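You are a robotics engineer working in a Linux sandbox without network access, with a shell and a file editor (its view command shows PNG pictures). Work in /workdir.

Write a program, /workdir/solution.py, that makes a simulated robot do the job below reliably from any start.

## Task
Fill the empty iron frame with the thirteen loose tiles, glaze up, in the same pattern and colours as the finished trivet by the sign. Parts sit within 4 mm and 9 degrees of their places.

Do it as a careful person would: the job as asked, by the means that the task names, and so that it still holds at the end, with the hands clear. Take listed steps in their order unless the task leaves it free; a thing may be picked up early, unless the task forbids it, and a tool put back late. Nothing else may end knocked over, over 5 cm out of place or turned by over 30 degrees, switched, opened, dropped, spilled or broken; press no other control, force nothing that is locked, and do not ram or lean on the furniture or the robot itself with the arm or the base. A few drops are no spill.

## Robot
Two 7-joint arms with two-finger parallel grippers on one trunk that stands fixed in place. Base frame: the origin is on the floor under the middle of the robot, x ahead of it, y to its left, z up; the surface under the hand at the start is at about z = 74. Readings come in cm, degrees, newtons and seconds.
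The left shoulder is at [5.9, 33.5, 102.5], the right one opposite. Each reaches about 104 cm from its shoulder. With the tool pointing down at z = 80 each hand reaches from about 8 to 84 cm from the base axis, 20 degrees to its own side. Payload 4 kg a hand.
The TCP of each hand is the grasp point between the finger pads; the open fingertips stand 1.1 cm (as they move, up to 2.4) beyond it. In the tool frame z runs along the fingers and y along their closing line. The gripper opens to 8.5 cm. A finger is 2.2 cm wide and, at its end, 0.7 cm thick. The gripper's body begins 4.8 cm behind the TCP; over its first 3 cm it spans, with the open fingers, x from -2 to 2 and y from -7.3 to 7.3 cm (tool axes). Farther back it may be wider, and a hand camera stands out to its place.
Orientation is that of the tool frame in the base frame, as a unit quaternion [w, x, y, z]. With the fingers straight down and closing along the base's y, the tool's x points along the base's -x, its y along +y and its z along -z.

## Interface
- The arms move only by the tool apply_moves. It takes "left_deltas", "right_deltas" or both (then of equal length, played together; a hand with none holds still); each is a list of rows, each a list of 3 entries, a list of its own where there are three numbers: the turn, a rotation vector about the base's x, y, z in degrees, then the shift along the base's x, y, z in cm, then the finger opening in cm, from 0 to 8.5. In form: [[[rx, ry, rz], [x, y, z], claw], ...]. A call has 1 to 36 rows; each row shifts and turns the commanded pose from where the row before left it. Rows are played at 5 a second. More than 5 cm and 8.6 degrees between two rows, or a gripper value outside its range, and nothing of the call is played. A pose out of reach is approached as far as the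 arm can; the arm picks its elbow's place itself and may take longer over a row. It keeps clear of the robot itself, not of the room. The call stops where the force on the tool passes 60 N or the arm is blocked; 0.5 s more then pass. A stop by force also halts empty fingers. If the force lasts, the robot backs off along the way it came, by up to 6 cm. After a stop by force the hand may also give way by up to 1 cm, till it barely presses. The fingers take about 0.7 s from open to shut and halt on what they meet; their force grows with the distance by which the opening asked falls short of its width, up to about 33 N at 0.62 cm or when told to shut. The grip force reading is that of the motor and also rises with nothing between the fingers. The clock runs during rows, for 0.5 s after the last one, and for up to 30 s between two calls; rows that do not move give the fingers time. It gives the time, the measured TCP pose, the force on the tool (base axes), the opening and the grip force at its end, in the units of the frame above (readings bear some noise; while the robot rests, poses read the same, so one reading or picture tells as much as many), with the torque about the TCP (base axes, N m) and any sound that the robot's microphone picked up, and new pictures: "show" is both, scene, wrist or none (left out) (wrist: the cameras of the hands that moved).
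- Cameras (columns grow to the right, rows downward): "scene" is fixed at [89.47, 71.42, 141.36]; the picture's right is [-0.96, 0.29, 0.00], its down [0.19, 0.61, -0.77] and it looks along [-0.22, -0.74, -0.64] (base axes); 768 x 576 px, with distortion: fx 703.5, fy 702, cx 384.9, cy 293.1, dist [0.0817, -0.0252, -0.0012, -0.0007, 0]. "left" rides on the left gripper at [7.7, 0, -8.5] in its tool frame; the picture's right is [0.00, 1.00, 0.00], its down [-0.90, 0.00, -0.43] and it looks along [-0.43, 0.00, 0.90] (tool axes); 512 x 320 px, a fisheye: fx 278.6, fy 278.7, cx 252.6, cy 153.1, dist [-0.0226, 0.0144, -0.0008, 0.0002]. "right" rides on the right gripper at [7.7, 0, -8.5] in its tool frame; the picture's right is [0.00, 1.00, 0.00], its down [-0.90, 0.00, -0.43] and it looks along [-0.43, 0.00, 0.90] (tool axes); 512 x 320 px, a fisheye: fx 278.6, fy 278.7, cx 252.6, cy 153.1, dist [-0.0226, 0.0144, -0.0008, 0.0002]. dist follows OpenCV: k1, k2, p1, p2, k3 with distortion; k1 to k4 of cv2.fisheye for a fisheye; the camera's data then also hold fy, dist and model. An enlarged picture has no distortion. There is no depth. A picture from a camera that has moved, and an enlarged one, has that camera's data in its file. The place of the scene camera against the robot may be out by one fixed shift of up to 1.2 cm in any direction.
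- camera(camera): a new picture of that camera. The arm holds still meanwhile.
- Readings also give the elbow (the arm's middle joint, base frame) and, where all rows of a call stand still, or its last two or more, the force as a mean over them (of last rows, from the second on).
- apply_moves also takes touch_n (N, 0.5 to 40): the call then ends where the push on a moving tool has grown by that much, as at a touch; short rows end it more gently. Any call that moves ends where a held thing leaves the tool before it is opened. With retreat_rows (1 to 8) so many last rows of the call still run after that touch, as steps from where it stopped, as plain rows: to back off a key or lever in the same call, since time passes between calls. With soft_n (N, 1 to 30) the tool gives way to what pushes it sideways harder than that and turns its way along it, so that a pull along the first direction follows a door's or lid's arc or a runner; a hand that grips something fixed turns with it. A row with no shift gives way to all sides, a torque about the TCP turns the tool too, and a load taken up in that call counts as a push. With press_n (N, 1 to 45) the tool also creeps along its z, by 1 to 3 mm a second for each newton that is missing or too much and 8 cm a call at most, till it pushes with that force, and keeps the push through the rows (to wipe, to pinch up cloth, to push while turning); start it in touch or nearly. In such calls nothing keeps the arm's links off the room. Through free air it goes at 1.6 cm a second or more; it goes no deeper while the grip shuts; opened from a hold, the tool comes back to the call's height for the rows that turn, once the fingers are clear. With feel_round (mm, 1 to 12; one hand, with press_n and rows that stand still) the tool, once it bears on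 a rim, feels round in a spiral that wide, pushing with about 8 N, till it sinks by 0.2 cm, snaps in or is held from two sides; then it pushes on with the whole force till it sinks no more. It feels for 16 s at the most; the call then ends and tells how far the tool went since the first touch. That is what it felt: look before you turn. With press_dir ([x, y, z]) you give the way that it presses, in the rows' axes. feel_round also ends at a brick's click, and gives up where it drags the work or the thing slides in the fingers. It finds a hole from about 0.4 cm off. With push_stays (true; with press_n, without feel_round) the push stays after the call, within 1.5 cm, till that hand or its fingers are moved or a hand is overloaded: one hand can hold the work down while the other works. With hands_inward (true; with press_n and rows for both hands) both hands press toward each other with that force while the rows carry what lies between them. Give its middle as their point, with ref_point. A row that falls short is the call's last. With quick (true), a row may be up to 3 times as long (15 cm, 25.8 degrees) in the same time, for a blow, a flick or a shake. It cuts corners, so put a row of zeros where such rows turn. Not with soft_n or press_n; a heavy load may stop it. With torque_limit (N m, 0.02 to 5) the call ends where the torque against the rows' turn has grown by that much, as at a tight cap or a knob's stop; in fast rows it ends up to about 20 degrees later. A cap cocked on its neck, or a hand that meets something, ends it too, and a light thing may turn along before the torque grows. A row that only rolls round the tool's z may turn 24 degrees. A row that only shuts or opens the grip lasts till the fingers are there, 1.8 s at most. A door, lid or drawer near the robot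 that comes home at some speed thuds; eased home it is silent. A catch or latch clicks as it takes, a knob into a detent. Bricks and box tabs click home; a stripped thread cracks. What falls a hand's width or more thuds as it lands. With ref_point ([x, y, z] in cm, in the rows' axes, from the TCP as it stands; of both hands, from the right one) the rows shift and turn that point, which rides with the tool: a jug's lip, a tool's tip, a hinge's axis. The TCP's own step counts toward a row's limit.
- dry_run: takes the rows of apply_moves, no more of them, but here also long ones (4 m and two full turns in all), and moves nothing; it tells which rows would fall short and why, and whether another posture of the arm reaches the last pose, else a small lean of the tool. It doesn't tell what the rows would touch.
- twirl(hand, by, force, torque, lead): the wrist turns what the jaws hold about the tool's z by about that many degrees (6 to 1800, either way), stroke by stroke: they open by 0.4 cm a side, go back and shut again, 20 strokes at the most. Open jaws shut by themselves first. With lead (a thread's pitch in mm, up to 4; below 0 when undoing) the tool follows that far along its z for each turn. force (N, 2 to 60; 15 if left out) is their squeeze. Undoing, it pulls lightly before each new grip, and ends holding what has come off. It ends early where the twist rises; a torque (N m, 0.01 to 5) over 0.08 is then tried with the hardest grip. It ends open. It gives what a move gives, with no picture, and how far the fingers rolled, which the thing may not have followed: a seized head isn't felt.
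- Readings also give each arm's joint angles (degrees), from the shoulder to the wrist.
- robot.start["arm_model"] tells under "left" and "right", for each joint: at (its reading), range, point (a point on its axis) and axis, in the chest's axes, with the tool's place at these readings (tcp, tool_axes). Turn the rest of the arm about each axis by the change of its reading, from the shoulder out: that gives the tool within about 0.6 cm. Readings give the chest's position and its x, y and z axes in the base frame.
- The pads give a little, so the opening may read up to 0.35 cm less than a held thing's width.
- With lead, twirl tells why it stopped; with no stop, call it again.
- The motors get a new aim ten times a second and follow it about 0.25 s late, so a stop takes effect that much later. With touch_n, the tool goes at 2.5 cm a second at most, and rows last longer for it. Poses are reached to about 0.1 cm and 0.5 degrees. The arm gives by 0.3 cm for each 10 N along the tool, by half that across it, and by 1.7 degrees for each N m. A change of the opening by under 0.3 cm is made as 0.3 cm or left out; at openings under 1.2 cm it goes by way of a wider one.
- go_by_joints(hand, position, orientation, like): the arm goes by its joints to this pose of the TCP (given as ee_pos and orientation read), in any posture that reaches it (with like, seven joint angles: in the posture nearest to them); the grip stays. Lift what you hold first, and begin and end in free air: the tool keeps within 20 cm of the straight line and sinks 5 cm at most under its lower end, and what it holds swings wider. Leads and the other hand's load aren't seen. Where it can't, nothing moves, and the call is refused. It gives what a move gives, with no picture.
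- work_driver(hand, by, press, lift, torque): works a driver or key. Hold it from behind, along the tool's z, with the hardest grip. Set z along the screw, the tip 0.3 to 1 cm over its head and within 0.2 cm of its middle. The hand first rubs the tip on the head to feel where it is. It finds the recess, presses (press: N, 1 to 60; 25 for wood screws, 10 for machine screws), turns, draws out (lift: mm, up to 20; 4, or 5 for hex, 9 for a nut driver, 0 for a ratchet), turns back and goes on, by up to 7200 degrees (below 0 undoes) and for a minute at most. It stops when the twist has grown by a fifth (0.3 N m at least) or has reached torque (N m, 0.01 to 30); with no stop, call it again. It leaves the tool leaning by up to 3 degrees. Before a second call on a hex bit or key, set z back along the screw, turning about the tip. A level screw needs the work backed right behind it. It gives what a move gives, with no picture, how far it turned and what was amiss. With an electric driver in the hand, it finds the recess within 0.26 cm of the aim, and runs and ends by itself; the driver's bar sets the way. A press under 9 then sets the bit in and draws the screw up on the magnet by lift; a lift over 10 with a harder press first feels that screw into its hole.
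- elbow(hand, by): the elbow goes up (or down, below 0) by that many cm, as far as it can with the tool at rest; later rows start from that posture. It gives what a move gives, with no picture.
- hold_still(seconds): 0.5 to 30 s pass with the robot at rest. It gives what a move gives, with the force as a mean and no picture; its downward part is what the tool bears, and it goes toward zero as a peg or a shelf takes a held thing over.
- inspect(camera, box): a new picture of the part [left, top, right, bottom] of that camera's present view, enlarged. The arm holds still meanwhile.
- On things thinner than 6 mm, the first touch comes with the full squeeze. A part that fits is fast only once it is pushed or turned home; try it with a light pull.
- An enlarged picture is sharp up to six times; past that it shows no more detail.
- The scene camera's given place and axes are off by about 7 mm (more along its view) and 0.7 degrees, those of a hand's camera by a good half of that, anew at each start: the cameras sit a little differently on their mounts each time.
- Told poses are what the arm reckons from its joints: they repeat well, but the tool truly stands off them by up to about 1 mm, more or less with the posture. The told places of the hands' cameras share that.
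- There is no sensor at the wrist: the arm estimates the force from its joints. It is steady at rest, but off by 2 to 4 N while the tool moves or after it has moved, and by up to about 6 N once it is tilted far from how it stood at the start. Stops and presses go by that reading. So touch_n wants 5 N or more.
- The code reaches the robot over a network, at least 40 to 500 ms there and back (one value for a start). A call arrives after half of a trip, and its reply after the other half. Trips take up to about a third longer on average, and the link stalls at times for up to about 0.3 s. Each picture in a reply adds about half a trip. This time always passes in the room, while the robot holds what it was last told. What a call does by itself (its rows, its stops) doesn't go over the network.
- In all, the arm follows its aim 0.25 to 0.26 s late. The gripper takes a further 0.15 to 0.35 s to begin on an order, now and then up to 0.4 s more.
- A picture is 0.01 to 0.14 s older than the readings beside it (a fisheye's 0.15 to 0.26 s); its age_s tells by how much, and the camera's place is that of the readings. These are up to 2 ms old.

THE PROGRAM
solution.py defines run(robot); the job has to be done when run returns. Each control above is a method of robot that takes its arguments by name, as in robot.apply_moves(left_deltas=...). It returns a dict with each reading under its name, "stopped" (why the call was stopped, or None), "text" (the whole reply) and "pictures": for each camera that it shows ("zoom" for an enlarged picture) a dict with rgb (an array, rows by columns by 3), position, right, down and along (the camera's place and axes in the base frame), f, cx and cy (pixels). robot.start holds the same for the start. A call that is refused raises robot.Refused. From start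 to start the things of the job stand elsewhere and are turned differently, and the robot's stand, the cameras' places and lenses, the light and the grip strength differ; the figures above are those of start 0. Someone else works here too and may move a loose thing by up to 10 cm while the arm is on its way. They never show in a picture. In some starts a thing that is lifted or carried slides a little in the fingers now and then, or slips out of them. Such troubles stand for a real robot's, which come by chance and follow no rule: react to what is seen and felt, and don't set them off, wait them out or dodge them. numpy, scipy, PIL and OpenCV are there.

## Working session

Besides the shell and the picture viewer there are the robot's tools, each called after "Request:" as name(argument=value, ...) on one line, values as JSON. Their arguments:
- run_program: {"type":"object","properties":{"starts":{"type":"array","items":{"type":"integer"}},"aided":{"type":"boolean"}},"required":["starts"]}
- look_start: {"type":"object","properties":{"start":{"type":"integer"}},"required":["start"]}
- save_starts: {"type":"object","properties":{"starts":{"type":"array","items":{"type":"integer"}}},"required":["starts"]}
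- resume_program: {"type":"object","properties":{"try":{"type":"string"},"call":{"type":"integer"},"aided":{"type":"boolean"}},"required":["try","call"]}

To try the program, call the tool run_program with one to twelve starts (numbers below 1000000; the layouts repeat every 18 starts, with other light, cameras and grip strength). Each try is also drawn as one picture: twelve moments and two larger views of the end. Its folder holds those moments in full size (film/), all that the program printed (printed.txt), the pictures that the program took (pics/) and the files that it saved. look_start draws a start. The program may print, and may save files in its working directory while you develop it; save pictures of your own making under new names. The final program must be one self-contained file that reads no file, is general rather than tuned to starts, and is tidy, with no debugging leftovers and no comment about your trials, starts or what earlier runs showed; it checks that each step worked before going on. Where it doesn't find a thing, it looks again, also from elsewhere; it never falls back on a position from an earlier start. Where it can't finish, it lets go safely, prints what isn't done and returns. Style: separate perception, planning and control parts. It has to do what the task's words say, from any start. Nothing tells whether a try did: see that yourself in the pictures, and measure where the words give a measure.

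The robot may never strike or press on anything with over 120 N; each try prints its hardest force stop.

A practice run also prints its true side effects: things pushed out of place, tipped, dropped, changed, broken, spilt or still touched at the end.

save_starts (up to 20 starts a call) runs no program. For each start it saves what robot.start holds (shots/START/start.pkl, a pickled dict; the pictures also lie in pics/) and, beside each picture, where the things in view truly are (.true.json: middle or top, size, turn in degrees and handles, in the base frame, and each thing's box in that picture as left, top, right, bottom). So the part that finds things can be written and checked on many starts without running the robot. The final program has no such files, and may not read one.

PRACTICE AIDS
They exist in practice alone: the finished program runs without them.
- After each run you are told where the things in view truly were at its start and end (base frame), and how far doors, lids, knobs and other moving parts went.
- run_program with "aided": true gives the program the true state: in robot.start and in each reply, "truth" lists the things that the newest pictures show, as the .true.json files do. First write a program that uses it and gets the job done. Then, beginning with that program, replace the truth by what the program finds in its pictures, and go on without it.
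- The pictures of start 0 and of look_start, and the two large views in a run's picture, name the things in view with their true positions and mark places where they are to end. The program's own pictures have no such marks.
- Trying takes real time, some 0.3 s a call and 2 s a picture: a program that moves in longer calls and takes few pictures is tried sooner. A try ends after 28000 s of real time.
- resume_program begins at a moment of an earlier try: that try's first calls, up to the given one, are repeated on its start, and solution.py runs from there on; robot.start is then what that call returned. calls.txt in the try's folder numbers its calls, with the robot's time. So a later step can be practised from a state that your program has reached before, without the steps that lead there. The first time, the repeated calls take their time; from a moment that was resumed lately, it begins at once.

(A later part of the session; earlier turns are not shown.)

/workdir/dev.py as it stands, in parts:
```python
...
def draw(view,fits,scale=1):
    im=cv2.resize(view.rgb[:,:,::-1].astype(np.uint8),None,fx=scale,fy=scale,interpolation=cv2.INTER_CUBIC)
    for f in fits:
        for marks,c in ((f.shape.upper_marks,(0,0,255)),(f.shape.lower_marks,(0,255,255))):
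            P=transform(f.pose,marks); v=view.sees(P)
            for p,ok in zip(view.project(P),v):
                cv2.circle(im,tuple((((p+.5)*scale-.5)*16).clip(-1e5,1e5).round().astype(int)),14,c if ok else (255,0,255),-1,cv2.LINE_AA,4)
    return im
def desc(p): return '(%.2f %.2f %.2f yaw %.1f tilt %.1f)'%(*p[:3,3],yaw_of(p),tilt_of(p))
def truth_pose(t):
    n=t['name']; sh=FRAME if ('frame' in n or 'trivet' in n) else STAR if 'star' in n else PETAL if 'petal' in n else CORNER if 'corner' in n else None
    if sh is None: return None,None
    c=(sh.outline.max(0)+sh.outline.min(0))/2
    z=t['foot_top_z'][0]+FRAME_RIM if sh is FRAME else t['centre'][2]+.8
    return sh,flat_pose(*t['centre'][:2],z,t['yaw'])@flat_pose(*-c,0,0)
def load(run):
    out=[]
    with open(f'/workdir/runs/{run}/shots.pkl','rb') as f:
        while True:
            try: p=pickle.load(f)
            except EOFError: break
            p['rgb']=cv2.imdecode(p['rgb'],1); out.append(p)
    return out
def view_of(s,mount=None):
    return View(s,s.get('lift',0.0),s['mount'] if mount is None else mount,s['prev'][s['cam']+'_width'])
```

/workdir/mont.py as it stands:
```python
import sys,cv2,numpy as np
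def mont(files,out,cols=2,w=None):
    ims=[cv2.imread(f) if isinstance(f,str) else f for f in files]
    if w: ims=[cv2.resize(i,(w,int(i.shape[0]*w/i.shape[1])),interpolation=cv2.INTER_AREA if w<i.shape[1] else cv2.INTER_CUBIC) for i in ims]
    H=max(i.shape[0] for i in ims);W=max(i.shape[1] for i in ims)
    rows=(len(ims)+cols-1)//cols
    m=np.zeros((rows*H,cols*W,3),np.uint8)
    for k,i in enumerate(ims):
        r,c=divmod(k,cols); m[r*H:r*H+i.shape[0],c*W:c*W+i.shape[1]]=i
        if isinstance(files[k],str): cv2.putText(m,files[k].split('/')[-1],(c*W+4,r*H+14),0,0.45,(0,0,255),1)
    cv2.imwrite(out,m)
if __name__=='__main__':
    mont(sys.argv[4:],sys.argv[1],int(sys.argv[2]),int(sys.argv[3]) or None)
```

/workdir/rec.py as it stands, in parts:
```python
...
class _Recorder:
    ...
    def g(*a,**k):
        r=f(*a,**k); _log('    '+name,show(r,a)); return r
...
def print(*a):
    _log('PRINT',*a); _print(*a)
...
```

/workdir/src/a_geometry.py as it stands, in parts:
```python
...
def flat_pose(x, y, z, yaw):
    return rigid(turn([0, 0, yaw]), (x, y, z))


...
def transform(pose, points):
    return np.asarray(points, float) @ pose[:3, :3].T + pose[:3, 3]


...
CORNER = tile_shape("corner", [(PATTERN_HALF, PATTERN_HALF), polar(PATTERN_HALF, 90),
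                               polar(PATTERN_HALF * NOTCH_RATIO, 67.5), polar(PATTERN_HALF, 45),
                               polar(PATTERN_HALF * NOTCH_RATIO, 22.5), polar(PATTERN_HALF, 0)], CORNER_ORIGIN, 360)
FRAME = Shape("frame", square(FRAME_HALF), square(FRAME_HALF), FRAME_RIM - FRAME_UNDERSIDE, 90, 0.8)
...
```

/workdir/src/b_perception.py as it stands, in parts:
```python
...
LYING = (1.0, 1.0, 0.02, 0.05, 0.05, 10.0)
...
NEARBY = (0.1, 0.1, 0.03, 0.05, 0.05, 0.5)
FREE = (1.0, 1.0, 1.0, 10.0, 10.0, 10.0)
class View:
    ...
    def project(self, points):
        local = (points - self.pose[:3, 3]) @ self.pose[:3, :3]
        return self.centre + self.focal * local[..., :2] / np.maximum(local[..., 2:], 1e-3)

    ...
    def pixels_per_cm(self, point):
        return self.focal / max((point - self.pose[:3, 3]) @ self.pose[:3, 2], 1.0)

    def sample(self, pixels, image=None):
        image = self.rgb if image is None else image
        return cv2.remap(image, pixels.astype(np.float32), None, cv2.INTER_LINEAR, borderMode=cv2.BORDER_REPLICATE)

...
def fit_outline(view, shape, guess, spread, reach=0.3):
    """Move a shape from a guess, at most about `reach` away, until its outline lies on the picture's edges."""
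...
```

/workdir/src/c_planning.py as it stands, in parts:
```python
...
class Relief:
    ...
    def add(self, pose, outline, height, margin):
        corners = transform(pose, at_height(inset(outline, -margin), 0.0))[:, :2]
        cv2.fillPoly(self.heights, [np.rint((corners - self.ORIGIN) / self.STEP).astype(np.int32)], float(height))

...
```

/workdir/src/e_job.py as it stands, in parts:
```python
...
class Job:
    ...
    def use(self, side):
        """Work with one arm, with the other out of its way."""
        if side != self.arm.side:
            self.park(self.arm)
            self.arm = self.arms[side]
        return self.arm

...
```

```bash
cd /workdir && head -95 runs/007_start0/log.txt | cut -c1-220
```

```text
  [1] t=5.6 travel<park l [42.0, 40.0, 97.9] err [-0.04, -0.01, -0.09] [-0.2, -0.1, 0.2] w=8.53 F=[1.3, -0.8, 0.7] 
  [2] t=11.4 travel<look_at_table r [48.7, -17.0, 100.0] err [0.07, 0.02, -0.04] [0.3, 0.2, -0.2] w=8.53 F=[0.3, 0.0, 1.1] 
  [3] picture 0 look_at_table f=273
  [4] t=16.2 travel<calibrate_on r [58.9, -18.3, 82.6] err [-0.06, -0.03, -0.05] [0.0, -0.3, -0.1] w=6.03 F=[0.6, -1.3, -0.1] 
  [5] picture 1 calibrate_on f=703
    locate_tile blue petal (58.93 -18.10 75.99 yaw 103.2 tilt 0.0) from (58.95 -18.27 75.60 yaw 103.7 tilt 0.0) 1.00/1.00 1.00/1.00 0.50/1.00
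  [6] t=18.4 travel<calibrate_on r [59.0, -18.1, 81.0] err [0.07, -0.02, 0.03] [-0.3, 0.4, 0.2] w=0.0 F=[1.0, -0.8, -1.4] 
  [7] t=22.2 feel_to<calibrate_on r [59.0, -18.1, 77.9] err [0.0, 0.01, 0.49] [-0.1, 0.1, 0.0] w=0.0 F=[0.0, -0.3, 0.7] stopped in row 16 (right hand): the force on the tool changed by as much as was asked; the commanded
  [8] t=23.4 travel<calibrate_on r [59.0, -18.1, 81.9] err [0.04, 0.03, 0.01] [0.1, -0.1, -0.0] w=0.0 F=[1.7, 0.6, -0.5] 
  [9] t=24.7 travel<calibrate_on r [59.7, -21.0, 80.4] err [-0.1, -0.03, 0.0] [-0.0, 0.1, 0.0] w=8.48 F=[0.2, -0.4, -0.2] 
  [10] picture 2 calibrate_on f=742
    locate_tile blue petal (59.03 -18.07 76.19 yaw 103.2 tilt 0.2) from (58.93 -18.10 75.99 yaw 103.2 tilt 0.0) 1.00/1.00 1.00/1.00 1.00/1.00
  [11] t=28.6 travel<calibrate_on r [59.0, -18.1, 81.9] err [0.06, -0.03, -0.01] [-0.1, -0.2, 0.0] w=8.48 F=[0.5, -0.6, -0.3] 
  [12] picture 3 calibrate_on f=842
    locate_tile blue petal (59.25 -18.09 76.13 yaw 103.3 tilt 0.7) from (58.93 -18.10 75.99 yaw 103.2 tilt 0.0) 1.00/1.00 1.00/1.00 0.21/1.00
  [13] t=32.6 travel<calibrate_on r [55.6, -13.8, 86.9] err [0.03, 0.09, -0.02] [-0.1, -0.2, 0.0] w=8.48 F=[0.0, 0.0, 0.0] 
  [14] picture 4 calibrate_on f=1111
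    locate_tile blue petal (58.85 -18.19 76.01 yaw 103.1 tilt 0.8) from (58.93 -18.10 75.99 yaw 103.2 tilt 0.0) 1.00/1.00 1.00/1.00
  [15] t=36.5 travel<calibrate_on r [58.9, -18.2, 81.8] err [-0.02, -0.09, -0.08] [0.0, -0.2, -0.1] w=8.48 F=[0.0, -1.1, -0.4] 
  [16] picture 5 calibrate_on f=837
    locate_tile blue petal (59.00 -18.36 76.16 yaw 103.2 tilt 0.5) from (58.93 -18.10 75.99 yaw 103.2 tilt 0.0) 1.00/1.00 1.00/1.00
    solve_mount [ 0.24 -0.4   0.46] [-0.31 -0.3   0.05] worst 1.2
  [17] t=41.0 travel<park r [41.9, -40.0, 97.9] err [-0.08, 0.05, 0.02] [0.2, 0.1, 0.2] w=8.48 F=[0.5, -0.8, -0.5] 
  [18] t=43.2 travel<look_at_table l [48.6, 20.0, 100.1] err [0.03, -0.03, 0.05] [0.0, 0.0, -0.2] w=8.53 F=[0.7, 1.6, -2.3] 
  [19] picture 6 look_at_table f=274
  [20] t=48.2 travel<calibrate_on l [58.4, 21.4, 82.5] err [-0.01, 0.0, -0.09] [0.1, -0.0, 0.0] w=6.03 F=[0.8, 0.7, 0.1] 
  [21] picture 7 calibrate_on f=698
    locate_tile green petal (58.18 21.18 75.75 yaw 12.5 tilt 0.0) from (58.37 21.38 75.60 yaw 12.2 tilt 0.0) 1.00/1.00 1.00/1.00 0.39/1.00
  [22] t=50.5 travel<calibrate_on l [58.2, 21.2, 80.8] err [-0.01, -0.01, 0.03] [0.1, 0.2, 0.2] w=0.0 F=[1.0, 0.6, -0.4] 
  [23] t=54.0 feel_to<calibrate_on l [58.1, 21.2, 78.0] err [-0.04, 0.0, 0.79] [0.0, 0.0, 0.0] w=0.0 F=[1.7, -0.7, 0.9] stopped in row 14 (left hand): the force on the tool changed by as much as was asked; the commanded 
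  [24] t=55.2 travel<calibrate_on l [58.2, 21.1, 82.0] err [0.09, -0.03, 0.0] [-0.0, -0.1, -0.0] w=0.0 F=[2.7, -0.3, -1.4] 
  [25] t=56.5 travel<calibrate_on l [57.4, 18.3, 80.2] err [-0.09, 0.02, -0.03] [0.1, -0.2, -0.2] w=8.53 F=[1.6, 0.8, 0.1] 
  [26] picture 8 calibrate_on f=741
    locate_tile green petal (58.19 21.23 75.81 yaw 12.3 tilt 0.8) from (58.18 21.18 75.75 yaw 12.5 tilt 0.0) 1.00/1.00 1.00/1.00
  [27] t=60.3 travel<calibrate_on l [58.2, 21.2, 81.8] err [0.03, 0.0, 0.01] [-0.1, -0.4, -0.1] w=8.53 F=[1.0, 0.6, -0.7] 
  [28] picture 9 calibrate_on f=843
    locate_tile green petal (57.92 21.15 75.72 yaw 12.5 tilt 0.4) from (58.18 21.18 75.75 yaw 12.5 tilt 0.0) 1.00/1.00 1.00/1.00
  [29] t=64.2 travel<calibrate_on l [57.3, 26.5, 86.8] err [-0.05, -0.04, 0.08] [0.1, -0.0, 0.3] w=8.53 F=[-0.6, -0.3, -0.7] 
  [30] picture 10 calibrate_on f=1112
    locate_tile green petal (58.18 21.22 75.79 yaw 12.7 tilt 1.1) from (58.18 21.18 75.75 yaw 12.5 tilt 0.0) 1.00/1.00 1.00/1.00
  [31] t=68.1 travel<calibrate_on l [58.1, 21.1, 81.8] err [-0.04, -0.06, 0.05] [-0.1, 0.1, 0.0] w=8.53 F=[-0.1, 0.1, 0.0] 
  [32] picture 11 calibrate_on f=849
    locate_tile green petal (58.25 20.96 75.77 yaw 12.4 tilt 0.5) from (58.18 21.18 75.75 yaw 12.5 tilt 0.0) 1.00/1.00 1.00/1.00
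    solve_mount [ 0.15 -0.11  0.19] [-0.37  0.1   0.24] worst 1.3
SURVEY
  [33] t=72.4 travel<look_at_table l [72.6, 20.0, 100.0] err [-0.0, 0.05, -0.09] [-0.2, -0.1, -0.2] w=8.53 F=[-1.1, 0.0, -1.5] 
  [34] picture 12 look_at_table f=272
  [35] t=77.1 travel<read_frame l [61.1, 7.1, 87.4] err [-0.08, -0.06, 0.01] [0.3, -0.2, 0.1] w=8.53 F=[-0.1, 0.1, -0.7] 
  [36] picture 13 read_frame f=348
    locate_frame (67.88 5.00 76.30 yaw -0.2 tilt 0.0) from (68.26 5.66 76.30 yaw 0.0 tilt 0.0) 0.78/0.75 1.00/1.00
  [37] t=80.6 travel<look_at_table l [48.6, 20.1, 100.1] err [0.03, 0.06, 0.02] [-0.1, 0.4, -0.2] w=8.53 F=[1.6, -1.6, -1.4] 
  [38] picture 14 look_at_table f=272
  [39] t=85.6 travel<park l [42.0, 40.0, 98.0] err [-0.03, -0.04, 0.04] [0.0, -0.3, 0.2] w=8.53 F=[0.2, -1.4, -1.2] 
  [40] t=87.9 travel<look_at_table r [48.6, -16.9, 100.0] err [0.02, 0.12, 0.01] [-0.1, -0.1, 0.1] w=8.48 F=[-0.1, 0.0, 0.4] 
  [41] picture 15 look_at_table f=270
SURVEYED frame (67.88 5.00 76.30 yaw -0.2 tilt 0.0) trivet (94.29 -3.86 76.30 yaw 61.9 tilt 0.0) open 13 loose 13 unseen 0
MOVE white corner (78.43 -25.60 75.60 yaw 99.5 tilt 0.0) right lean 12 pinch -90 w 1.93 cost 1.3 SLOT (63.06 0.22 77.00 yaw 179.8 tilt 0.0)
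  [42] t=94.2 travel<pick r [79.4, -24.3, 81.2] err [0.0, -0.1, -0.02] [-0.1, -0.1, -0.2] w=3.36 F=[-0.1, -1.2, 0.9] 
  [43] picture 16 pick f=564
    locate_tile white corner None from (78.43 -25.60 75.60 yaw 99.5 tilt 0.0) 0.00/0.66 0.18/0.66 0.18/0.66
PRINT Setback: the white corner is not where it was.
  [44] t=96.2 travel<rise r [79.4, -24.4, 82.4] err [0.0, -0.05, 0.02] [0.1, 0.2, 0.1] w=3.4 F=[-0.3, -0.2, 1.5] 
SURVEY
  [45] t=99.0 travel<read_frame r [61.1, 3.1, 87.3] err [-0.0, 0.02, 0.07] [-0.0, -0.1, -0.1] w=8.53 F=[0.7, -0.7, 0.5] 
  [46] picture 17 read_frame f=343
    locate_frame (68.02 4.99 76.30 yaw -0.2 tilt 0.0) from (67.88 5.00 76.30 yaw -0.2 tilt 0.0) 1.00/1.00 1.00/1.00
  [47] t=102.7 travel<look_at_table r [48.6, -17.0, 99.9] err [-0.02, 0.05, -0.06] [0.1, -0.1, 0.2] w=8.53 F=[-0.2, -1.8, 0.2] 
  [48] picture 18 look_at_table f=270
  [49] t=107.3 travel<look_at_table r [72.6, -17.1, 99.9] err [-0.0, -0.07, -0.09] [0.0, 0.0, -0.2] w=8.53 F=[0.2, 0.5, 1.4] 
  [50] picture 19 look_at_table f=269
  [51] t=112.5 travel<park r [42.0, -39.9, 97.9] err [0.0, 0.06, 0.02] [-0.1, 0.0, 0.1] w=8.53 F=[1.5, -0.6, -0.2] 
  [52] t=115.6 travel<look_at_table l [72.6, 19.9, 100.0] err [0.03, -0.1, -0.06] [0.1, 0.2, 0.2] w=8.53 F=[-0.1, 0.0, -1.5] 
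  [53] picture 20 look_at_table f=272
  [54] t=120.8 travel<look_at_table l [48.6, 20.1, 100.1] err [-0.05, 0.08, 0.05] [0.0, 0.0, -0.1] w=8.53 F=[0.4, -0.8, -1.4] 
  [55] picture 21 look_at_table f=273
  [56] t=125.2 travel<read_frame l [57.9, 12.2, 86.3] err [0.03, -0.05, -0.07] [0.1, -0.2, -0.1] w=8.53 F=[-2.9, 0.3, -0.7] 
  [57] picture 22 read_frame f=344
    locate_frame (67.82 4.99 76.30 yaw -0.2 tilt 0.0) from (68.02 4.99 76.30 yaw -0.2 tilt 0.0) 1.00/0.75 1.00/0.75
SURVEYED frame (67.82 4.99 76.30 yaw -0.2 tilt 0.0) trivet (94.20 -3.68 76.30 yaw 61.9 tilt 0.0) open 13 loose 13 unseen 0
MOVE white corner (58.14 35.85 75.60 yaw 70.2 tilt 0.0) left lean 0 pinch -90 w 1.93 cost 0.1 SLOT (63.04 9.80 77.00 yaw 89.8 tilt 0.0)
  [58] t=128.9 travel<pick l [59.9, 36.4, 81.1] err [-0.01, -0.01, 0.02] [-0.1, 0.1, 0.2] w=3.32 F=[0.7, 0.5, 0.5] 
  [59] picture 23 pick f=576
    locate_tile white corner (58.08 35.67 75.95 yaw 70.4 tilt 1.9) from (58.14 35.85 75.60 yaw 70.2 tilt 0.0) 0.93/0.72 0.95/0.72 0.95/0.72
  [60] t=131.3 feel_to<pick l [59.9, 36.3, 79.2] err [-0.01, 0.01, 0.02] [0.0, 0.1, 0.2] w=3.32 F=[1.0, 0.5, 1.9] 
  [61] t=133.3 feel_to<pick l [59.9, 36.3, 77.7] err [0.0, 0.03, 0.04] [-0.2, -0.3, -0.4] w=3.32 F=[0.0, -0.6, 1.4] 
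  [62] t=135.5 set_claw<pick l [59.9, 36.3, 77.7]  w=1.88 F=[0.0, -0.6, 1.3] 
  [63] t=137.3 travel<carry l [59.9, 36.2, 81.1] err [-0.02, -0.05, -0.07] [0.1, -0.0, 0.0] w=1.88 F=[-0.2, -0.4, -2.1] 
  [64] t=140.2 travel<carry l [64.6, 11.0, 81.1] err [0.02, 0.02, -0.02] [0.1, -0.0, -0.0] w=1.88 F=[0.4, 1.7, 0.4] 
  [65] picture 24 place f=187
    frame fit (67.84 5.01 76.30 yaw -0.2 tilt 0.0) from (67.82 4.99 76.30 yaw -0.2 tilt 0.0) 0.94/0.44
  [66] picture 25 see_grip f=481
    locate_tile white corner None from (63.06 9.82 79.37 yaw 89.8 tilt 0.1) 0.91/0.38 0.91/0.38 0.91/0.38
PRINT Setback: the white corner does not sit well in the fingers.
  [67] t=144.9 travel<recover l [64.6, 11.0, 81.6] err [-0.01, 0.03, -0.0] [0.0, 0.0, 0.0] w=1.88 F=[1.3, 1.0, -1.1] 
  [68] t=147.6 travel<recover l [58.8, 33.8, 81.6] err [0.01, 0.02, -0.0] [-0.1, 0.3, -0.1] w=1.88 F=[0.6, 0.0, -1.4] 
```

```bash
cd /workdir && cat > t5.py <<'E'
from dev import *
S=load('007_start0')
def tp(s,near):
    c=[truth_pose(t) for t in s['truth'] if 'corner' in t['name']]
    return min((p for _,p in c),key=lambda p:np.hypot(*(p[:2,3]-near)))
ims=[]
for k,near in ((16,(78,-25)),(23,(58,35)),(25,(63,10))):
    v=view_of(S[k]); p=tp(S[k],near); f=fit_outline(v,CORNER,p,FREE,0.4); print(desc(p),desc(f.pose),f.support,f.seen)
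    ims.append(draw(v,[f],1.5))
v=view_of(S[24]); ims.append(draw(v,[fit_outline(v,FRAME,flat_pose(67.84,5,76.3,-.2),NEARBY)],1.5))
mont(ims,'tmp/a.png',2)
E
python3 t5.py
```

```text
(74.93 -31.81 75.60 yaw 101.0 tilt 0.0) (74.86 -31.76 75.61 yaw 100.5 tilt 0.1) 1.0 0.034482758620689655
(58.12 35.70 75.60 yaw 71.0 tilt 0.0) (58.07 35.67 75.92 yaw 70.4 tilt 1.7) 0.9523809523809523 0.7241379310344828
(63.04 9.86 79.00 yaw 90.0 tilt 0.0) (62.73 9.83 78.85 yaw 91.9 tilt 5.7) 0.9090909090909091 0.3793103448275862
```

View /workdir/tmp/a.png

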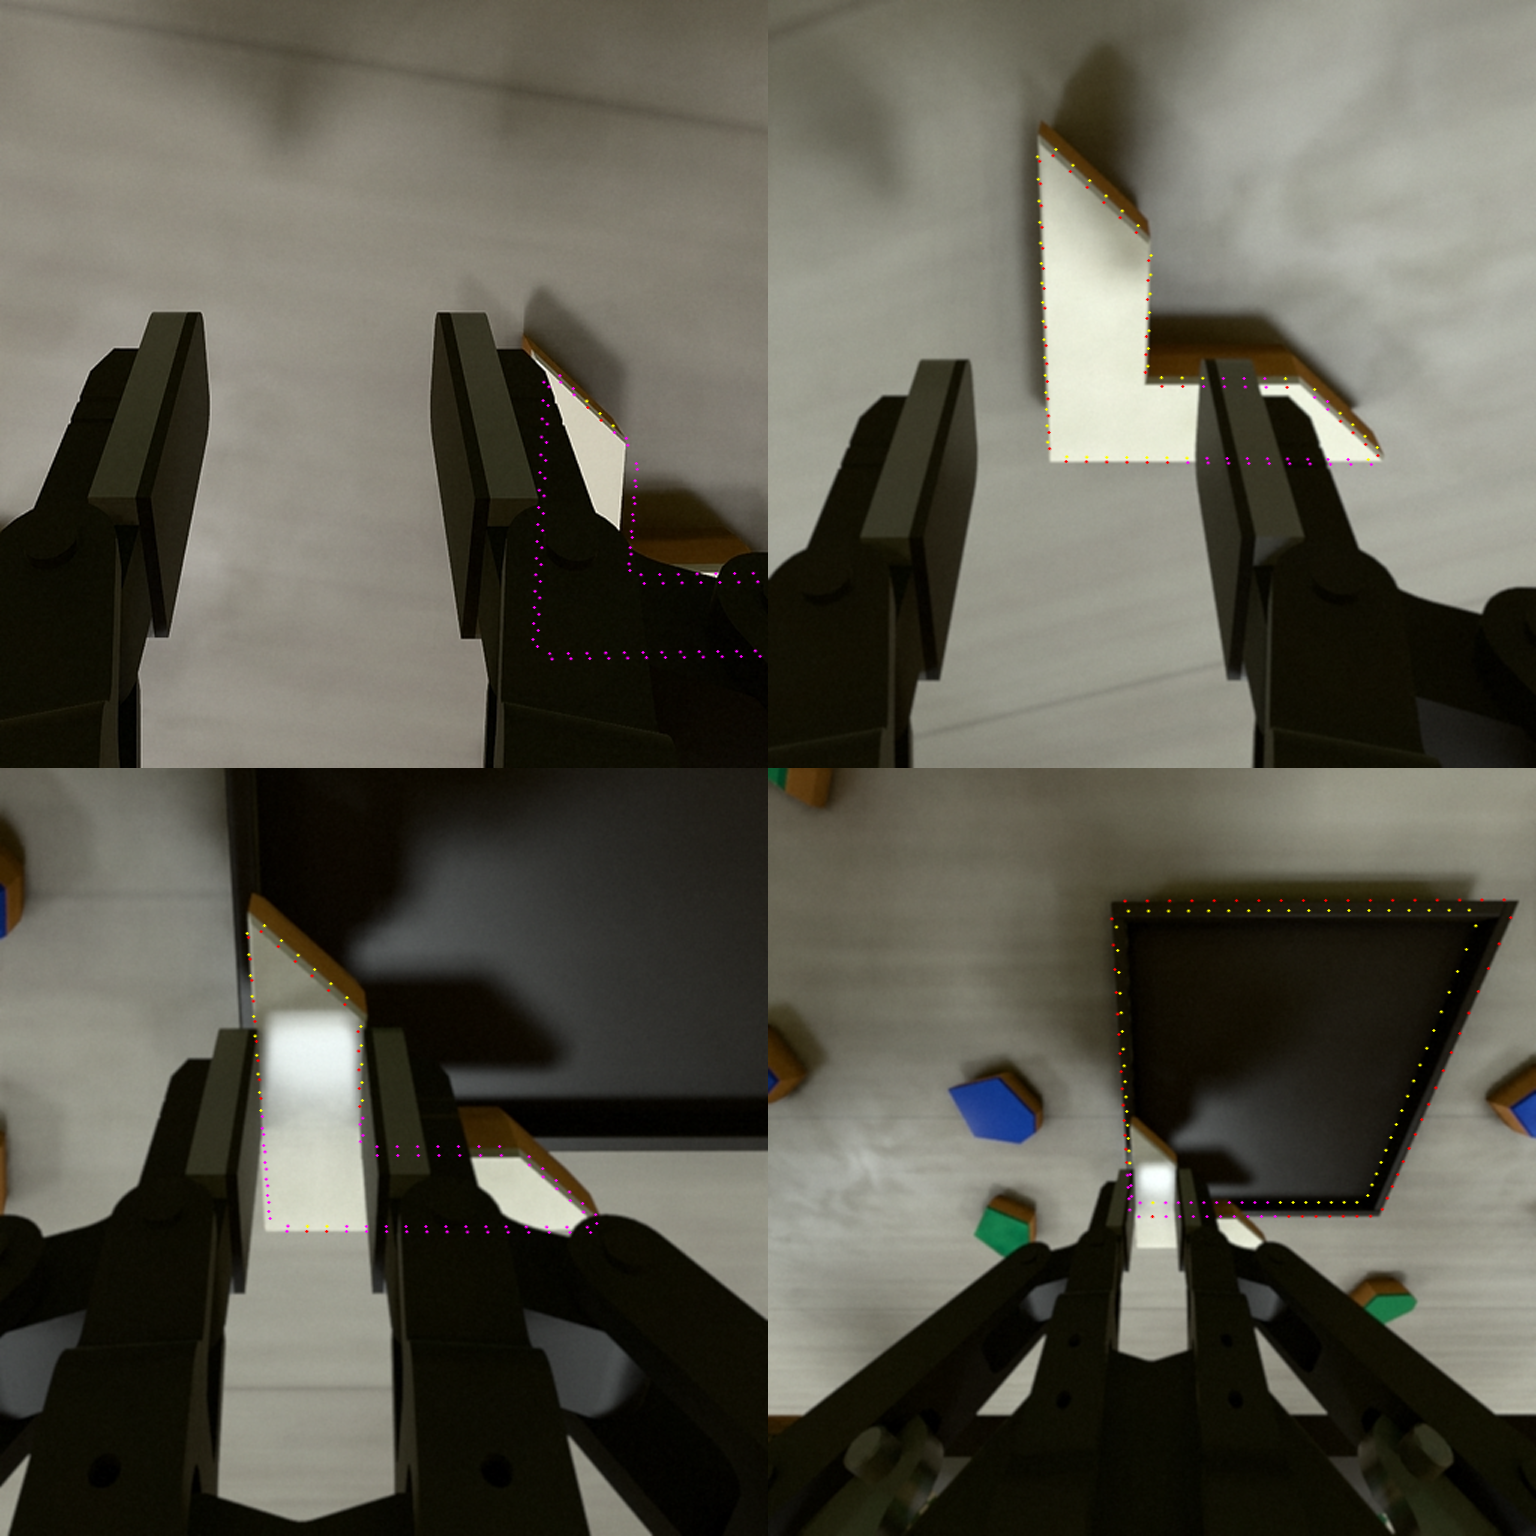

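```bash
cd /workdir && cat > t5.py <<'E'
from dev import *
S=load('007_start0')
def tp(s,near):
    c=[truth_pose(t) for t in s['truth'] if 'corner' in t['name']]
    return min((p for _,p in c),key=lambda p:np.hypot(*(p[:2,3]-near)))
ims=[]
v=view_of(S[23]); p=tp(S[23],(58,35)); f=fit_outline(v,CORNER,p,FREE,0.4); g=fit_outline(v,CORNER,p,LYING,0.4)
print(desc(g.pose),g.support)
for ff in (f,g):
    ims.append(draw(v,[ff],3)[200:1000,500:1300])
mont(ims,'tmp/a.png',2)
E
python3 t5.py; grep -n "locate_tile" runs/007_start0/log.txt | sed -n 11,60p | cut -c1-190
```

```text
(57.92 35.74 75.61 yaw 70.5 tilt 0.0) 0.7954545454545454
60:    locate_tile white corner None from (78.43 -25.60 75.60 yaw 99.5 tilt 0.0) 0.00/0.66 0.18/0.66 0.18/0.66
83:    locate_tile white corner (58.08 35.67 75.95 yaw 70.4 tilt 1.9) from (58.14 35.85 75.60 yaw 70.2 tilt 0.0) 0.93/0.72 0.95/0.72 0.95/0.72
92:    locate_tile white corner None from (63.06 9.82 79.37 yaw 89.8 tilt 0.1) 0.91/0.38 0.91/0.38 0.91/0.38
114:    locate_tile white corner (74.88 -31.86 75.75 yaw 100.9 tilt 0.6) from (74.81 -31.88 75.60 yaw 102.4 tilt 0.0) 1.00/0.74 1.00/0.74 1.00/0.74
123:    locate_tile white corner None from (62.95 0.29 79.40 yaw 179.3 tilt 0.4) 0.86/0.36 0.95/0.36 0.95/0.36
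150:    locate_tile white corner (58.03 31.77 75.97 yaw 118.8 tilt 1.7) from (58.02 31.89 75.60 yaw 120.0 tilt 0.0) 0.98/0.76 0.98/0.76 0.98/0.76
159:    locate_tile white corner None from (63.16 9.72 79.46 yaw 89.5 tilt 0.5) 0.86/0.36 0.90/0.36 0.90/0.36
181:    locate_tile white corner (51.98 -29.95 75.76 yaw -175.3 tilt 0.3) from (51.82 -30.02 75.60 yaw -175.6 tilt 0.0) 1.00/0.74 1.00/0.74 1.00/0.74
190:    locate_tile white corner None from (62.97 0.27 79.45 yaw 179.7 tilt 0.4) 0.95/0.38 0.95/0.38 0.95/0.38
217:    locate_tile white corner (55.78 33.94 75.84 yaw -179.6 tilt 0.7) from (55.83 33.96 75.60 yaw -178.5 tilt 0.0) 1.00/0.71 1.00/0.71 1.00/0.71
226:    locate_tile white corner None from (63.01 9.75 79.40 yaw 89.7 tilt 0.3) 0.82/0.38 0.82/0.38 0.82/0.38
248:    locate_tile white corner (64.84 -32.67 75.78 yaw -148.0 tilt 0.8) from (64.78 -32.73 75.60 yaw -149.3 tilt 0.0) 1.00/1.00 1.00/1.00 1.00/1.00
257:    locate_tile white corner (72.63 0.14 79.26 yaw -91.2 tilt 0.5) from (72.64 0.17 79.38 yaw -90.5 tilt 0.2) 0.94/0.83 0.94/0.83 0.94/0.83
264:    locate_tile white corner (72.68 0.12 77.12 yaw -90.2 tilt 0.2) from (72.62 0.21 77.00 yaw -90.3 tilt 0.0) 1.00/1.00 1.00/1.00 1.00/1.00
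268:    locate_tile white corner (51.85 -26.01 75.77 yaw -170.6 tilt 0.5) from (51.78 -26.13 75.60 yaw -169.8 tilt 0.0) 1.00/0.88 1.00/0.88 1.00/0.88
277:    locate_tile white corner None from (62.98 0.29 79.45 yaw 180.0 tilt 0.4) 0.82/0.38 0.86/0.38 0.86/0.38
288:    locate_tile white corner (72.49 0.20 77.31 yaw -90.0 tilt 0.3) from (72.51 0.32 77.30 yaw -89.5 tilt 0.0) 1.00/1.00 1.00/1.00 1.00/1.00
301:    locate_tile white corner (72.18 0.37 77.52 yaw -90.3 tilt 0.2) from (72.18 0.31 77.30 yaw -89.5 tilt 0.0) 1.00/1.00 1.00/1.00 1.00/1.00
307:    locate_tile white corner (72.66 0.12 77.12 yaw -90.2 tilt 0.4) from (72.49 0.20 77.31 yaw -90.0 tilt 0.3) 1.00/1.00 1.00/1.00 1.00/1.00
314:    locate_tile white corner (51.88 3.88 79.24 yaw -51.2 tilt 5.8) from (51.93 3.99 79.50 yaw -50.7 tilt 0.4) 1.00/0.81 1.00/0.81 1.00/0.81
338:    locate_tile white corner (58.02 36.14 75.93 yaw 152.5 tilt 1.4) from (57.98 36.01 75.60 yaw 152.2 tilt 0.0) 1.00/0.76 1.00/0.76 1.00/0.76
347:    locate_tile white corner None from (63.08 9.83 79.41 yaw 90.1 tilt 0.4) 0.90/0.34 0.90/0.34 0.90/0.34
369:    locate_tile white corner (52.04 4.06 75.71 yaw -50.7 tilt 0.4) from (51.79 4.29 75.60 yaw -49.8 tilt 0.0) 1.00/1.00 1.00/1.00 1.00/1.00
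378:    locate_tile white corner (72.62 0.03 79.38 yaw -89.9 tilt 0.6) from (72.57 0.03 79.32 yaw -90.1 tilt 0.3) 0.90/0.83 0.90/0.83 0.90/0.83
385:    locate_tile white corner (72.56 0.24 77.10 yaw -90.7 tilt 0.5) from (72.60 0.21 77.00 yaw -90.3 tilt 0.0) 1.00/1.00 1.00/1.00 1.00/1.00
389:    locate_tile white corner (54.04 -27.96 75.68 yaw 96.2 tilt 0.7) from (54.01 -28.13 75.60 yaw 96.6 tilt 0.0) 1.00/0.86 1.00/0.86 1.00/0.86
398:    locate_tile white corner None from (63.05 0.27 79.46 yaw 179.8 tilt 0.5) 0.90/0.36 0.90/0.36 0.90/0.36
409:    locate_tile white corner (72.42 0.32 77.34 yaw -90.4 tilt 0.4) from (72.38 0.32 77.30 yaw -91.6 tilt 0.0) 1.00/1.00 1.00/1.00 1.00/1.00
427:    locate_tile white corner (72.56 0.22 77.11 yaw -90.8 tilt 0.6) from (72.42 0.32 77.34 yaw -90.4 tilt 0.4) 1.00/1.00 1.00/1.00 1.00/1.00
434:    locate_tile white corner (52.08 3.90 79.37 yaw -51.1 tilt 3.3) from (52.07 4.01 79.54 yaw -51.2 tilt 0.3) 0.91/0.81 0.91/0.81 0.91/0.81
458:    locate_tile white corner (85.27 16.37 76.07 yaw 19.7 tilt 7.6) from (85.18 16.50 75.60 yaw 20.5 tilt 0.0) 0.98/1.00 0.98/1.00 0.98/1.00
467:    locate_tile white corner (72.70 9.61 79.31 yaw -0.3 tilt 2.6) from (72.71 9.63 79.43 yaw -0.1 tilt 0.3) 0.87/0.81 0.87/0.81 0.87/0.81
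474:    locate_tile white corner (72.76 9.77 77.44 yaw -1.0 tilt 5.8) from (72.64 9.79 77.00 yaw -0.2 tilt 0.0) 0.97/1.00 0.97/1.00 0.97/1.00
480:    locate_tile white corner (72.49 9.59 77.65 yaw -0.7 tilt 0.5) from (72.68 9.62 77.30 yaw 0.0 tilt 0.0) 1.00/1.00 1.00/1.00 1.00/1.00
493:    locate_tile white corner (72.80 9.83 77.30 yaw -0.8 tilt 1.2) from (72.49 9.59 77.65 yaw -0.7 tilt 0.5) 1.00/1.00 1.00/1.00 1.00/1.00
500:    locate_tile white corner (47.96 18.02 79.40 yaw -20.3 tilt 6.9) from (47.97 17.97 79.60 yaw -20.2 tilt 0.3) 0.98/0.79 0.98/0.79 0.98/0.79
519:    locate_tile white corner (55.97 -29.91 75.77 yaw 63.8 tilt 0.5) from (55.88 -29.98 75.60 yaw 64.4 tilt 0.0) 1.00/1.00 1.00/1.00 1.00/1.00
528:    locate_tile white corner (63.21 9.68 79.33 yaw 89.6 tilt 1.2) from (63.14 9.81 79.40 yaw 89.8 tilt 0.5) 0.98/0.83 0.98/0.83 0.98/0.83
535:    locate_tile white corner (63.25 9.94 77.18 yaw 89.7 tilt 0.8) from (63.18 10.01 77.00 yaw 89.7 tilt 0.0) 1.00/1.00 1.00/1.00 1.00/1.00
539:    locate_tile white corner (52.01 4.06 75.77 yaw -50.5 tilt 1.3) from (51.80 4.18 75.60 yaw -49.8 tilt 0.0) 1.00/1.00 1.00/1.00 1.00/1.00
548:    locate_tile white corner (72.61 0.39 79.25 yaw -90.4 tilt 1.4) from (72.70 0.36 79.43 yaw -90.5 tilt 0.1) 0.94/0.81 0.94/0.81 0.94/0.81
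555:    locate_tile white corner (72.71 0.25 77.13 yaw -90.6 tilt 0.5) from (72.66 0.24 77.00 yaw -90.4 tilt 0.0) 1.00/1.00 1.00/1.00 1.00/1.00
560:    locate_tile white corner (48.05 18.09 75.83 yaw -20.6 tilt 0.5) from (48.00 18.18 75.60 yaw -20.5 tilt 0.0) 1.00/1.00 1.00/1.00 1.00/1.00
569:    locate_tile white corner (62.85 0.08 79.44 yaw -179.7 tilt 0.9) from (63.04 0.22 79.34 yaw 179.8 tilt 0.3) 0.94/0.83 0.94/0.83 0.94/0.83
576:    locate_tile white corner (63.07 0.45 77.36 yaw 179.1 tilt 1.1) from (63.04 0.48 77.00 yaw 179.7 tilt 0.0) 0.90/1.00 0.90/1.00 0.90/1.00
582:    locate_tile white corner (63.11 0.68 77.56 yaw 179.3 tilt 4.4) from (63.07 0.60 77.30 yaw 178.9 tilt 0.0) 0.88/1.00 0.90/1.00 0.90/1.00
583:    locate_tile white corner (63.14 9.73 77.58 yaw 89.3 tilt 3.8) from (63.07 9.75 77.30 yaw 89.5 tilt 0.0) 0.93/1.00 0.93/1.00 0.93/1.00
584:    locate_tile white corner (72.25 0.32 77.56 yaw -89.6 tilt 3.1) from (72.37 0.30 77.30 yaw -91.6 tilt 0.0) 1.00/1.00 1.00/1.00 1.00/1.00
596:    locate_tile white corner (63.23 9.96 77.20 yaw 89.7 tilt 1.0) from (63.14 9.73 77.58 yaw 89.3 tilt 3.8) 1.00/1.00 1.00/1.00 1.00/1.00
603:    locate_tile white corner (52.03 9.86 79.33 yaw 42.9 tilt 0.4) from (51.98 9.92 79.56 yaw 43.3 tilt 0.3) 0.92/0.83 0.92/0.83 0.92/0.83
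```

View /workdir/tmp/a.png

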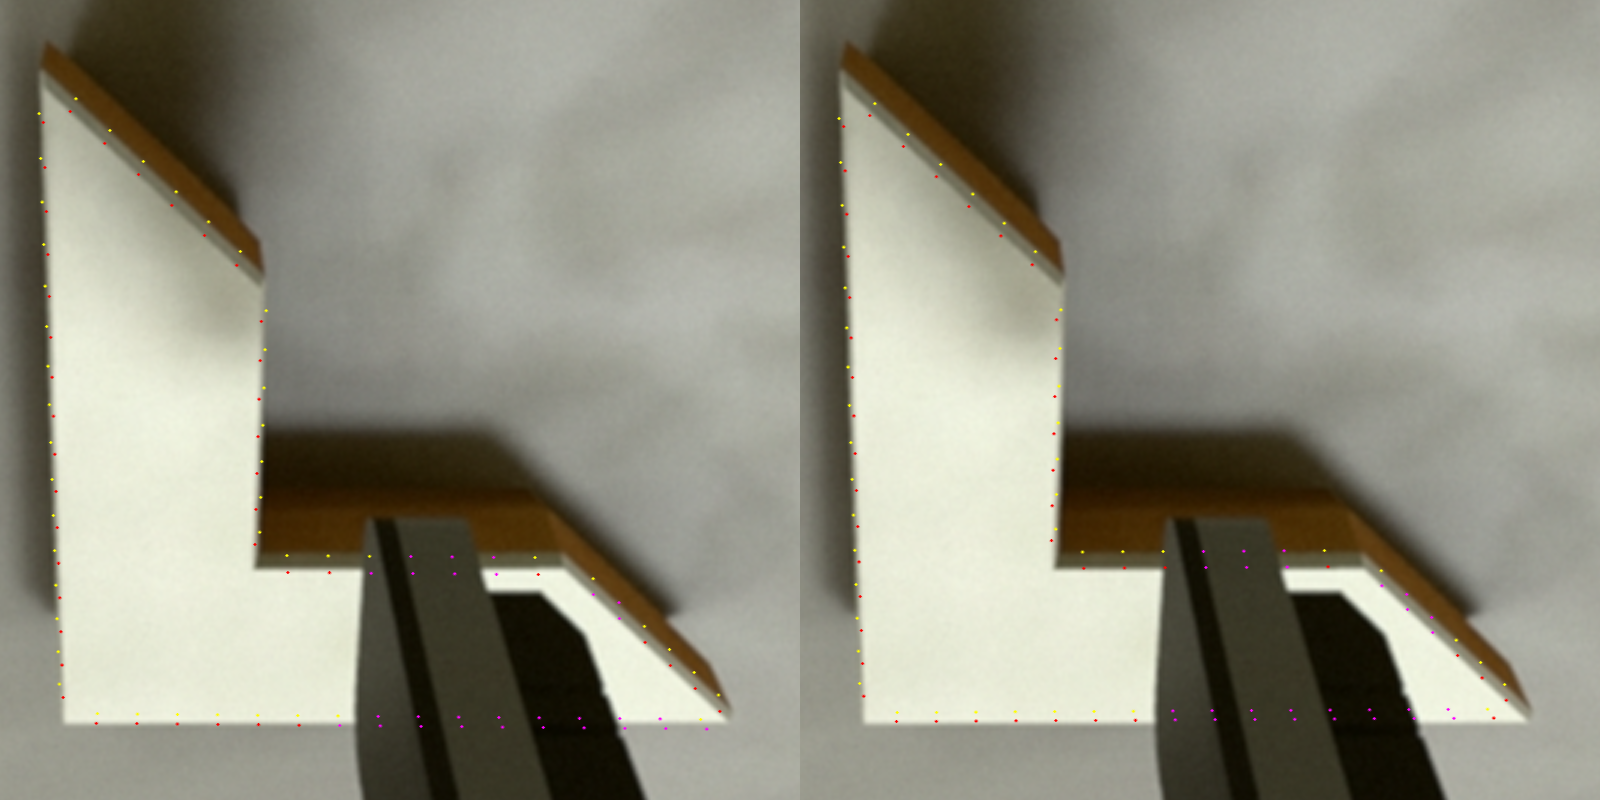

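```bash
cd /workdir && cat > bench_make.py <<'E'
from dev import *
import sys
out=[]
for run in sys.argv[1:]:
    S=load(run)
    for k,s in enumerate(S):
        kind=s['chain'][1]
        if kind not in('pick','place','see_grip','calibrate_on') or s['f']<400 or not s['truth']: continue
        if kind=='calibrate_on': continue
        v=view_of(s); best=None
        for t in s['truth']:
            sh,p=truth_pose(t)
            if sh is None or sh is FRAME: continue
            d=np.linalg.norm(v.project(p[:3,3][None])[0]-256)
            if d<110 and (best is None or d<best[0]): best=(d,sh.name,p,t)
        if best: out.append(dict(run=run,k=k,kind=kind,shape=best[1],pose=best[2],t=best[3],s={a:b for a,b in s.items() if a!='truth'}))
pickle.dump(out,open('tmp/bench.pkl','wb')); print(len(out))
print(collections.Counter((o['kind'],o['shape'],o['run'],o['s']['cam']) for o in out))
print([o['t'] for o in out if o['kind']=='see_grip'][:3])
E
python3 bench_make.py 007_start0 007_start1
cat > t6.py <<'E'
from dev import *
# mean colour profiles across the edges of resting corners, in cm, far side edges only
B=pickle.load(open('tmp/bench.pkl','rb'))
import matplotlib; matplotlib.use('Agg'); import matplotlib.pyplot as plt
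fig,ax=plt.subplots(2,2,figsize=(14,8)); ax=ax.ravel(); n=0
seen=set()
for o in B:
    key=(o['run'],o['s']['cam'])
    if o['kind']!='place' or key in seen: continue
    seen.add(key); v=view_of(o['s']); f=fit_outline(v,CORNER,o['pose'],LYING,0.4)
    up=transform(f.pose,CORNER.upper_marks); lo=transform(f.pose,CORNER.lower_marks)
    for i in range(3,len(up),6):
        d=CORNER.mark_directions[i]@f.pose[:3,:3].T; r=v.project(up[i:i+1]+.1*d)[0]-v.project(up[i:i+1]-.1*d)[0]; nn=r[::-1]*[-1,1]/np.linalg.norm(r)
        st=np.arange(-10,16,.5); px=v.project(up[i:i+1])[0]+st[None,:,None]*nn+np.linspace(-1,1,9)[:,None,None]*r
        ax[n].plot(st,v.sample(px).mean(0)[:,1],label='band %.1f'%((v.project(lo[i:i+1])[0]-v.project(up[i:i+1])[0])@nn))
    ax[n].legend(); ax[n].grid(); ax[n].set_title(str(key)+' px/cm %.0f'%v.pixels_per_cm(f.pose[:3,3])); n+=1
plt.savefig('tmp/a.png')
E
python3 t6.py
```

```text
143
Counter({('pick', 'corner', '007_start0', 'right'): 23, ('pick', 'corner', '007_start1', 'left'): 20, ('see_grip', 'corner', '007_start0', 'right'): 18, ('pick', 'corner', '007_start0', 'left'): 14, ('pick', 'corner', '007_start1', 'right'): 14, ('see_grip', 'corner', '007_start0', 'left'): 13, ('see_grip', 'corner', '007_start1', 'right'): 10, ('see_grip', 'corner', '007_start1', 'left'): 9, ('place', 'corner', '007_start0', 'right'): 8, ('place', 'corner', '007_start0', 'left'): 5, ('place', 'corner', '007_start1', 'right'): 5, ('place', 'corner', '007_start1', 'left'): 4})
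[{'name': 'corner tile', 'centre': [64.3, 8.6, 78.2], 'size': [6.8, 6.8, 1.6], 'yaw': 90.0, 'tilt': 0, 'foot_top_z': [77.4, 79.1]}, {'name': 'corner tile', 'centre': [64.1, 1.5, 78.4], 'size': [6.8, 6.8, 1.6], 'yaw': 179.0, 'tilt': 1, 'foot_top_z': [77.6, 79.2]}, {'name': 'corner tile', 'centre': [64.4, 8.6, 78.4], 'size': [6.8, 6.8, 1.6], 'yaw': 89.0, 'tilt': 1, 'foot_top_z': [77.5, 79.2]}]Traceback (most recent call last):
  File "/workdir/t6.py", line 4, in <module>
    import matplotlib; matplotlib.use('Agg'); import matplotlib.pyplot as plt
    ^^^^^^^^^^^^^^^^^
ModuleNotFoundError: No module named 'matplotlib'
```

```bash
cd /workdir && cat > t6.py <<'E'
from dev import *
import dev
B=pickle.load(open('tmp/bench.pkl','rb'))
seen=set()
for o in B:
    key=(o['run'],o['s']['cam'])
    if o['kind']!='place' or key in seen: continue
    seen.add(key); v=view_of(o['s']); f=fit_outline(v,CORNER,o['pose'],LYING,0.4)
    up=transform(f.pose,CORNER.upper_marks); lo=transform(f.pose,CORNER.lower_marks)
    print(key,'px/cm %.0f'%v.pixels_per_cm(f.pose[:3,3]),desc(f.pose))
    for i in (8,20,26,32,38,50):
        d=CORNER.mark_directions[i]@f.pose[:3,:3].T; r=v.project(up[i:i+1]+.1*d)[0]-v.project(up[i:i+1]-.1*d)[0]; nn=r[::-1]*[-1,1]/np.linalg.norm(r)
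        st=np.arange(-5,13,1.); px=v.project(up[i:i+1])[0]+st[None,:,None]*nn+np.linspace(-1,1,9)[:,None,None]*r
        print('  band %4.1f'%((v.project(lo[i:i+1])[0]-v.project(up[i:i+1])[0])@nn),' '.join(('|%3d'if s==0 else '%4d')%x for s,x in zip(st,v.sample(px).mean(0)[:,1])))
E
python3 t6.py
```

```text
('007_start0', 'right') px/cm 35 (72.66 0.13 77.03 yaw -90.2 tilt 0.0)
  band  3.2  154  154  154  154  161 |132   75   86   66   42   39   34   31   29    2    0    0    0
  band -1.2  208  208  208  208  222 |125   37   46   45   45   45   45   46   46   46   46   46   46
  band -0.5  141  142  142  145  143 | 93   57   58   60   61   61   62   62   63   64   64   64   64
  band  1.2  230  230  229  230  230 |226  112   85   82   84   84   83   83   83   83   83   83   83
  band -1.1  252  252  252  251  253 |184  101  111  108  107  106  105  105  105  104  104  104  103
  band  1.3  219  219  219  222  213 |179   75   19   12   31   60   70   75   79   80   80   80   80
('007_start0', 'left') px/cm 36 (72.74 9.82 77.00 yaw -0.8 tilt 0.0)
  band  1.3  161  161  162  162  148 |107   55   23   14   13   19   25   28   29   30   31   31   31
  band -0.2  216  216  217  218  218 |220  217  186  126   87   82   83   84   83   83   84   84   84
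  band  1.4  172  172  172  173  174 |175  169  144  100   55   35   34   35   35   35   35   35   35
  band  0.6  153  155  157  159  161 |162  153  114   63   37   34   35   34   35   35   35   36   36
  band -0.2  166  167  168  169  171 |173  172  146   88   41   29   30   30   30   30   30   30   30
  band  2.1  137  137  136  130  111 | 85   64   42   19    6    6    8    9    9    9    9    9   10
('007_start1', 'right') px/cm 35 (69.78 1.33 77.00 yaw -77.7 tilt 0.0)
  band  3.1  174  174  175  171  153 |121   97   80   62   47   38   32   23   10    2    1    0    0
  band -1.0  250  249  249  250  249 |249  248  227  166   98   73   72   73   73   73   74   74   74
  band -0.3  211  212  214  216  220 |215  178  121   89   84   84   84   84   84   85   85   86   86
  band  1.2  254  254  254  254  254 |254  244  202  145  106   96   97   98   97   97   98   98   98
  band -0.9  254  254  254  254  254 |254  254  243  185  125  113  112  111  112  112  112  112  111
  band  1.4  238  238  238  226  185 |121   59   24   20   25   27   36   52   63   69   73   74   75
('007_start1', 'left') px/cm 35 (67.64 11.49 77.01 yaw 11.0 tilt 0.0)
  band  1.0  227  226  226  226  196 |119   44   18   17   32   55   64   66   67   65   63   62   64
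  band -1.4  234  234  235  235  234 |233  204  128   85   83   82   82   81   80   80   80   80   80
  band  1.5  234  235  235  234  234 |236  202  130   74   57   56   59   61   64   67   68   69   69
  band -1.3  112  112  114  114  114 |107   76   56   55   55   54   54   55   55   57   57   57   56
  band -1.6  177  176  176  178  179 |181  162   93   40   33   35   34   34   35   35   36   36   36
  band  4.0  139  140  138  140  140 |111   86   80   74   55   40   38   35   28   19   12    7    3
```

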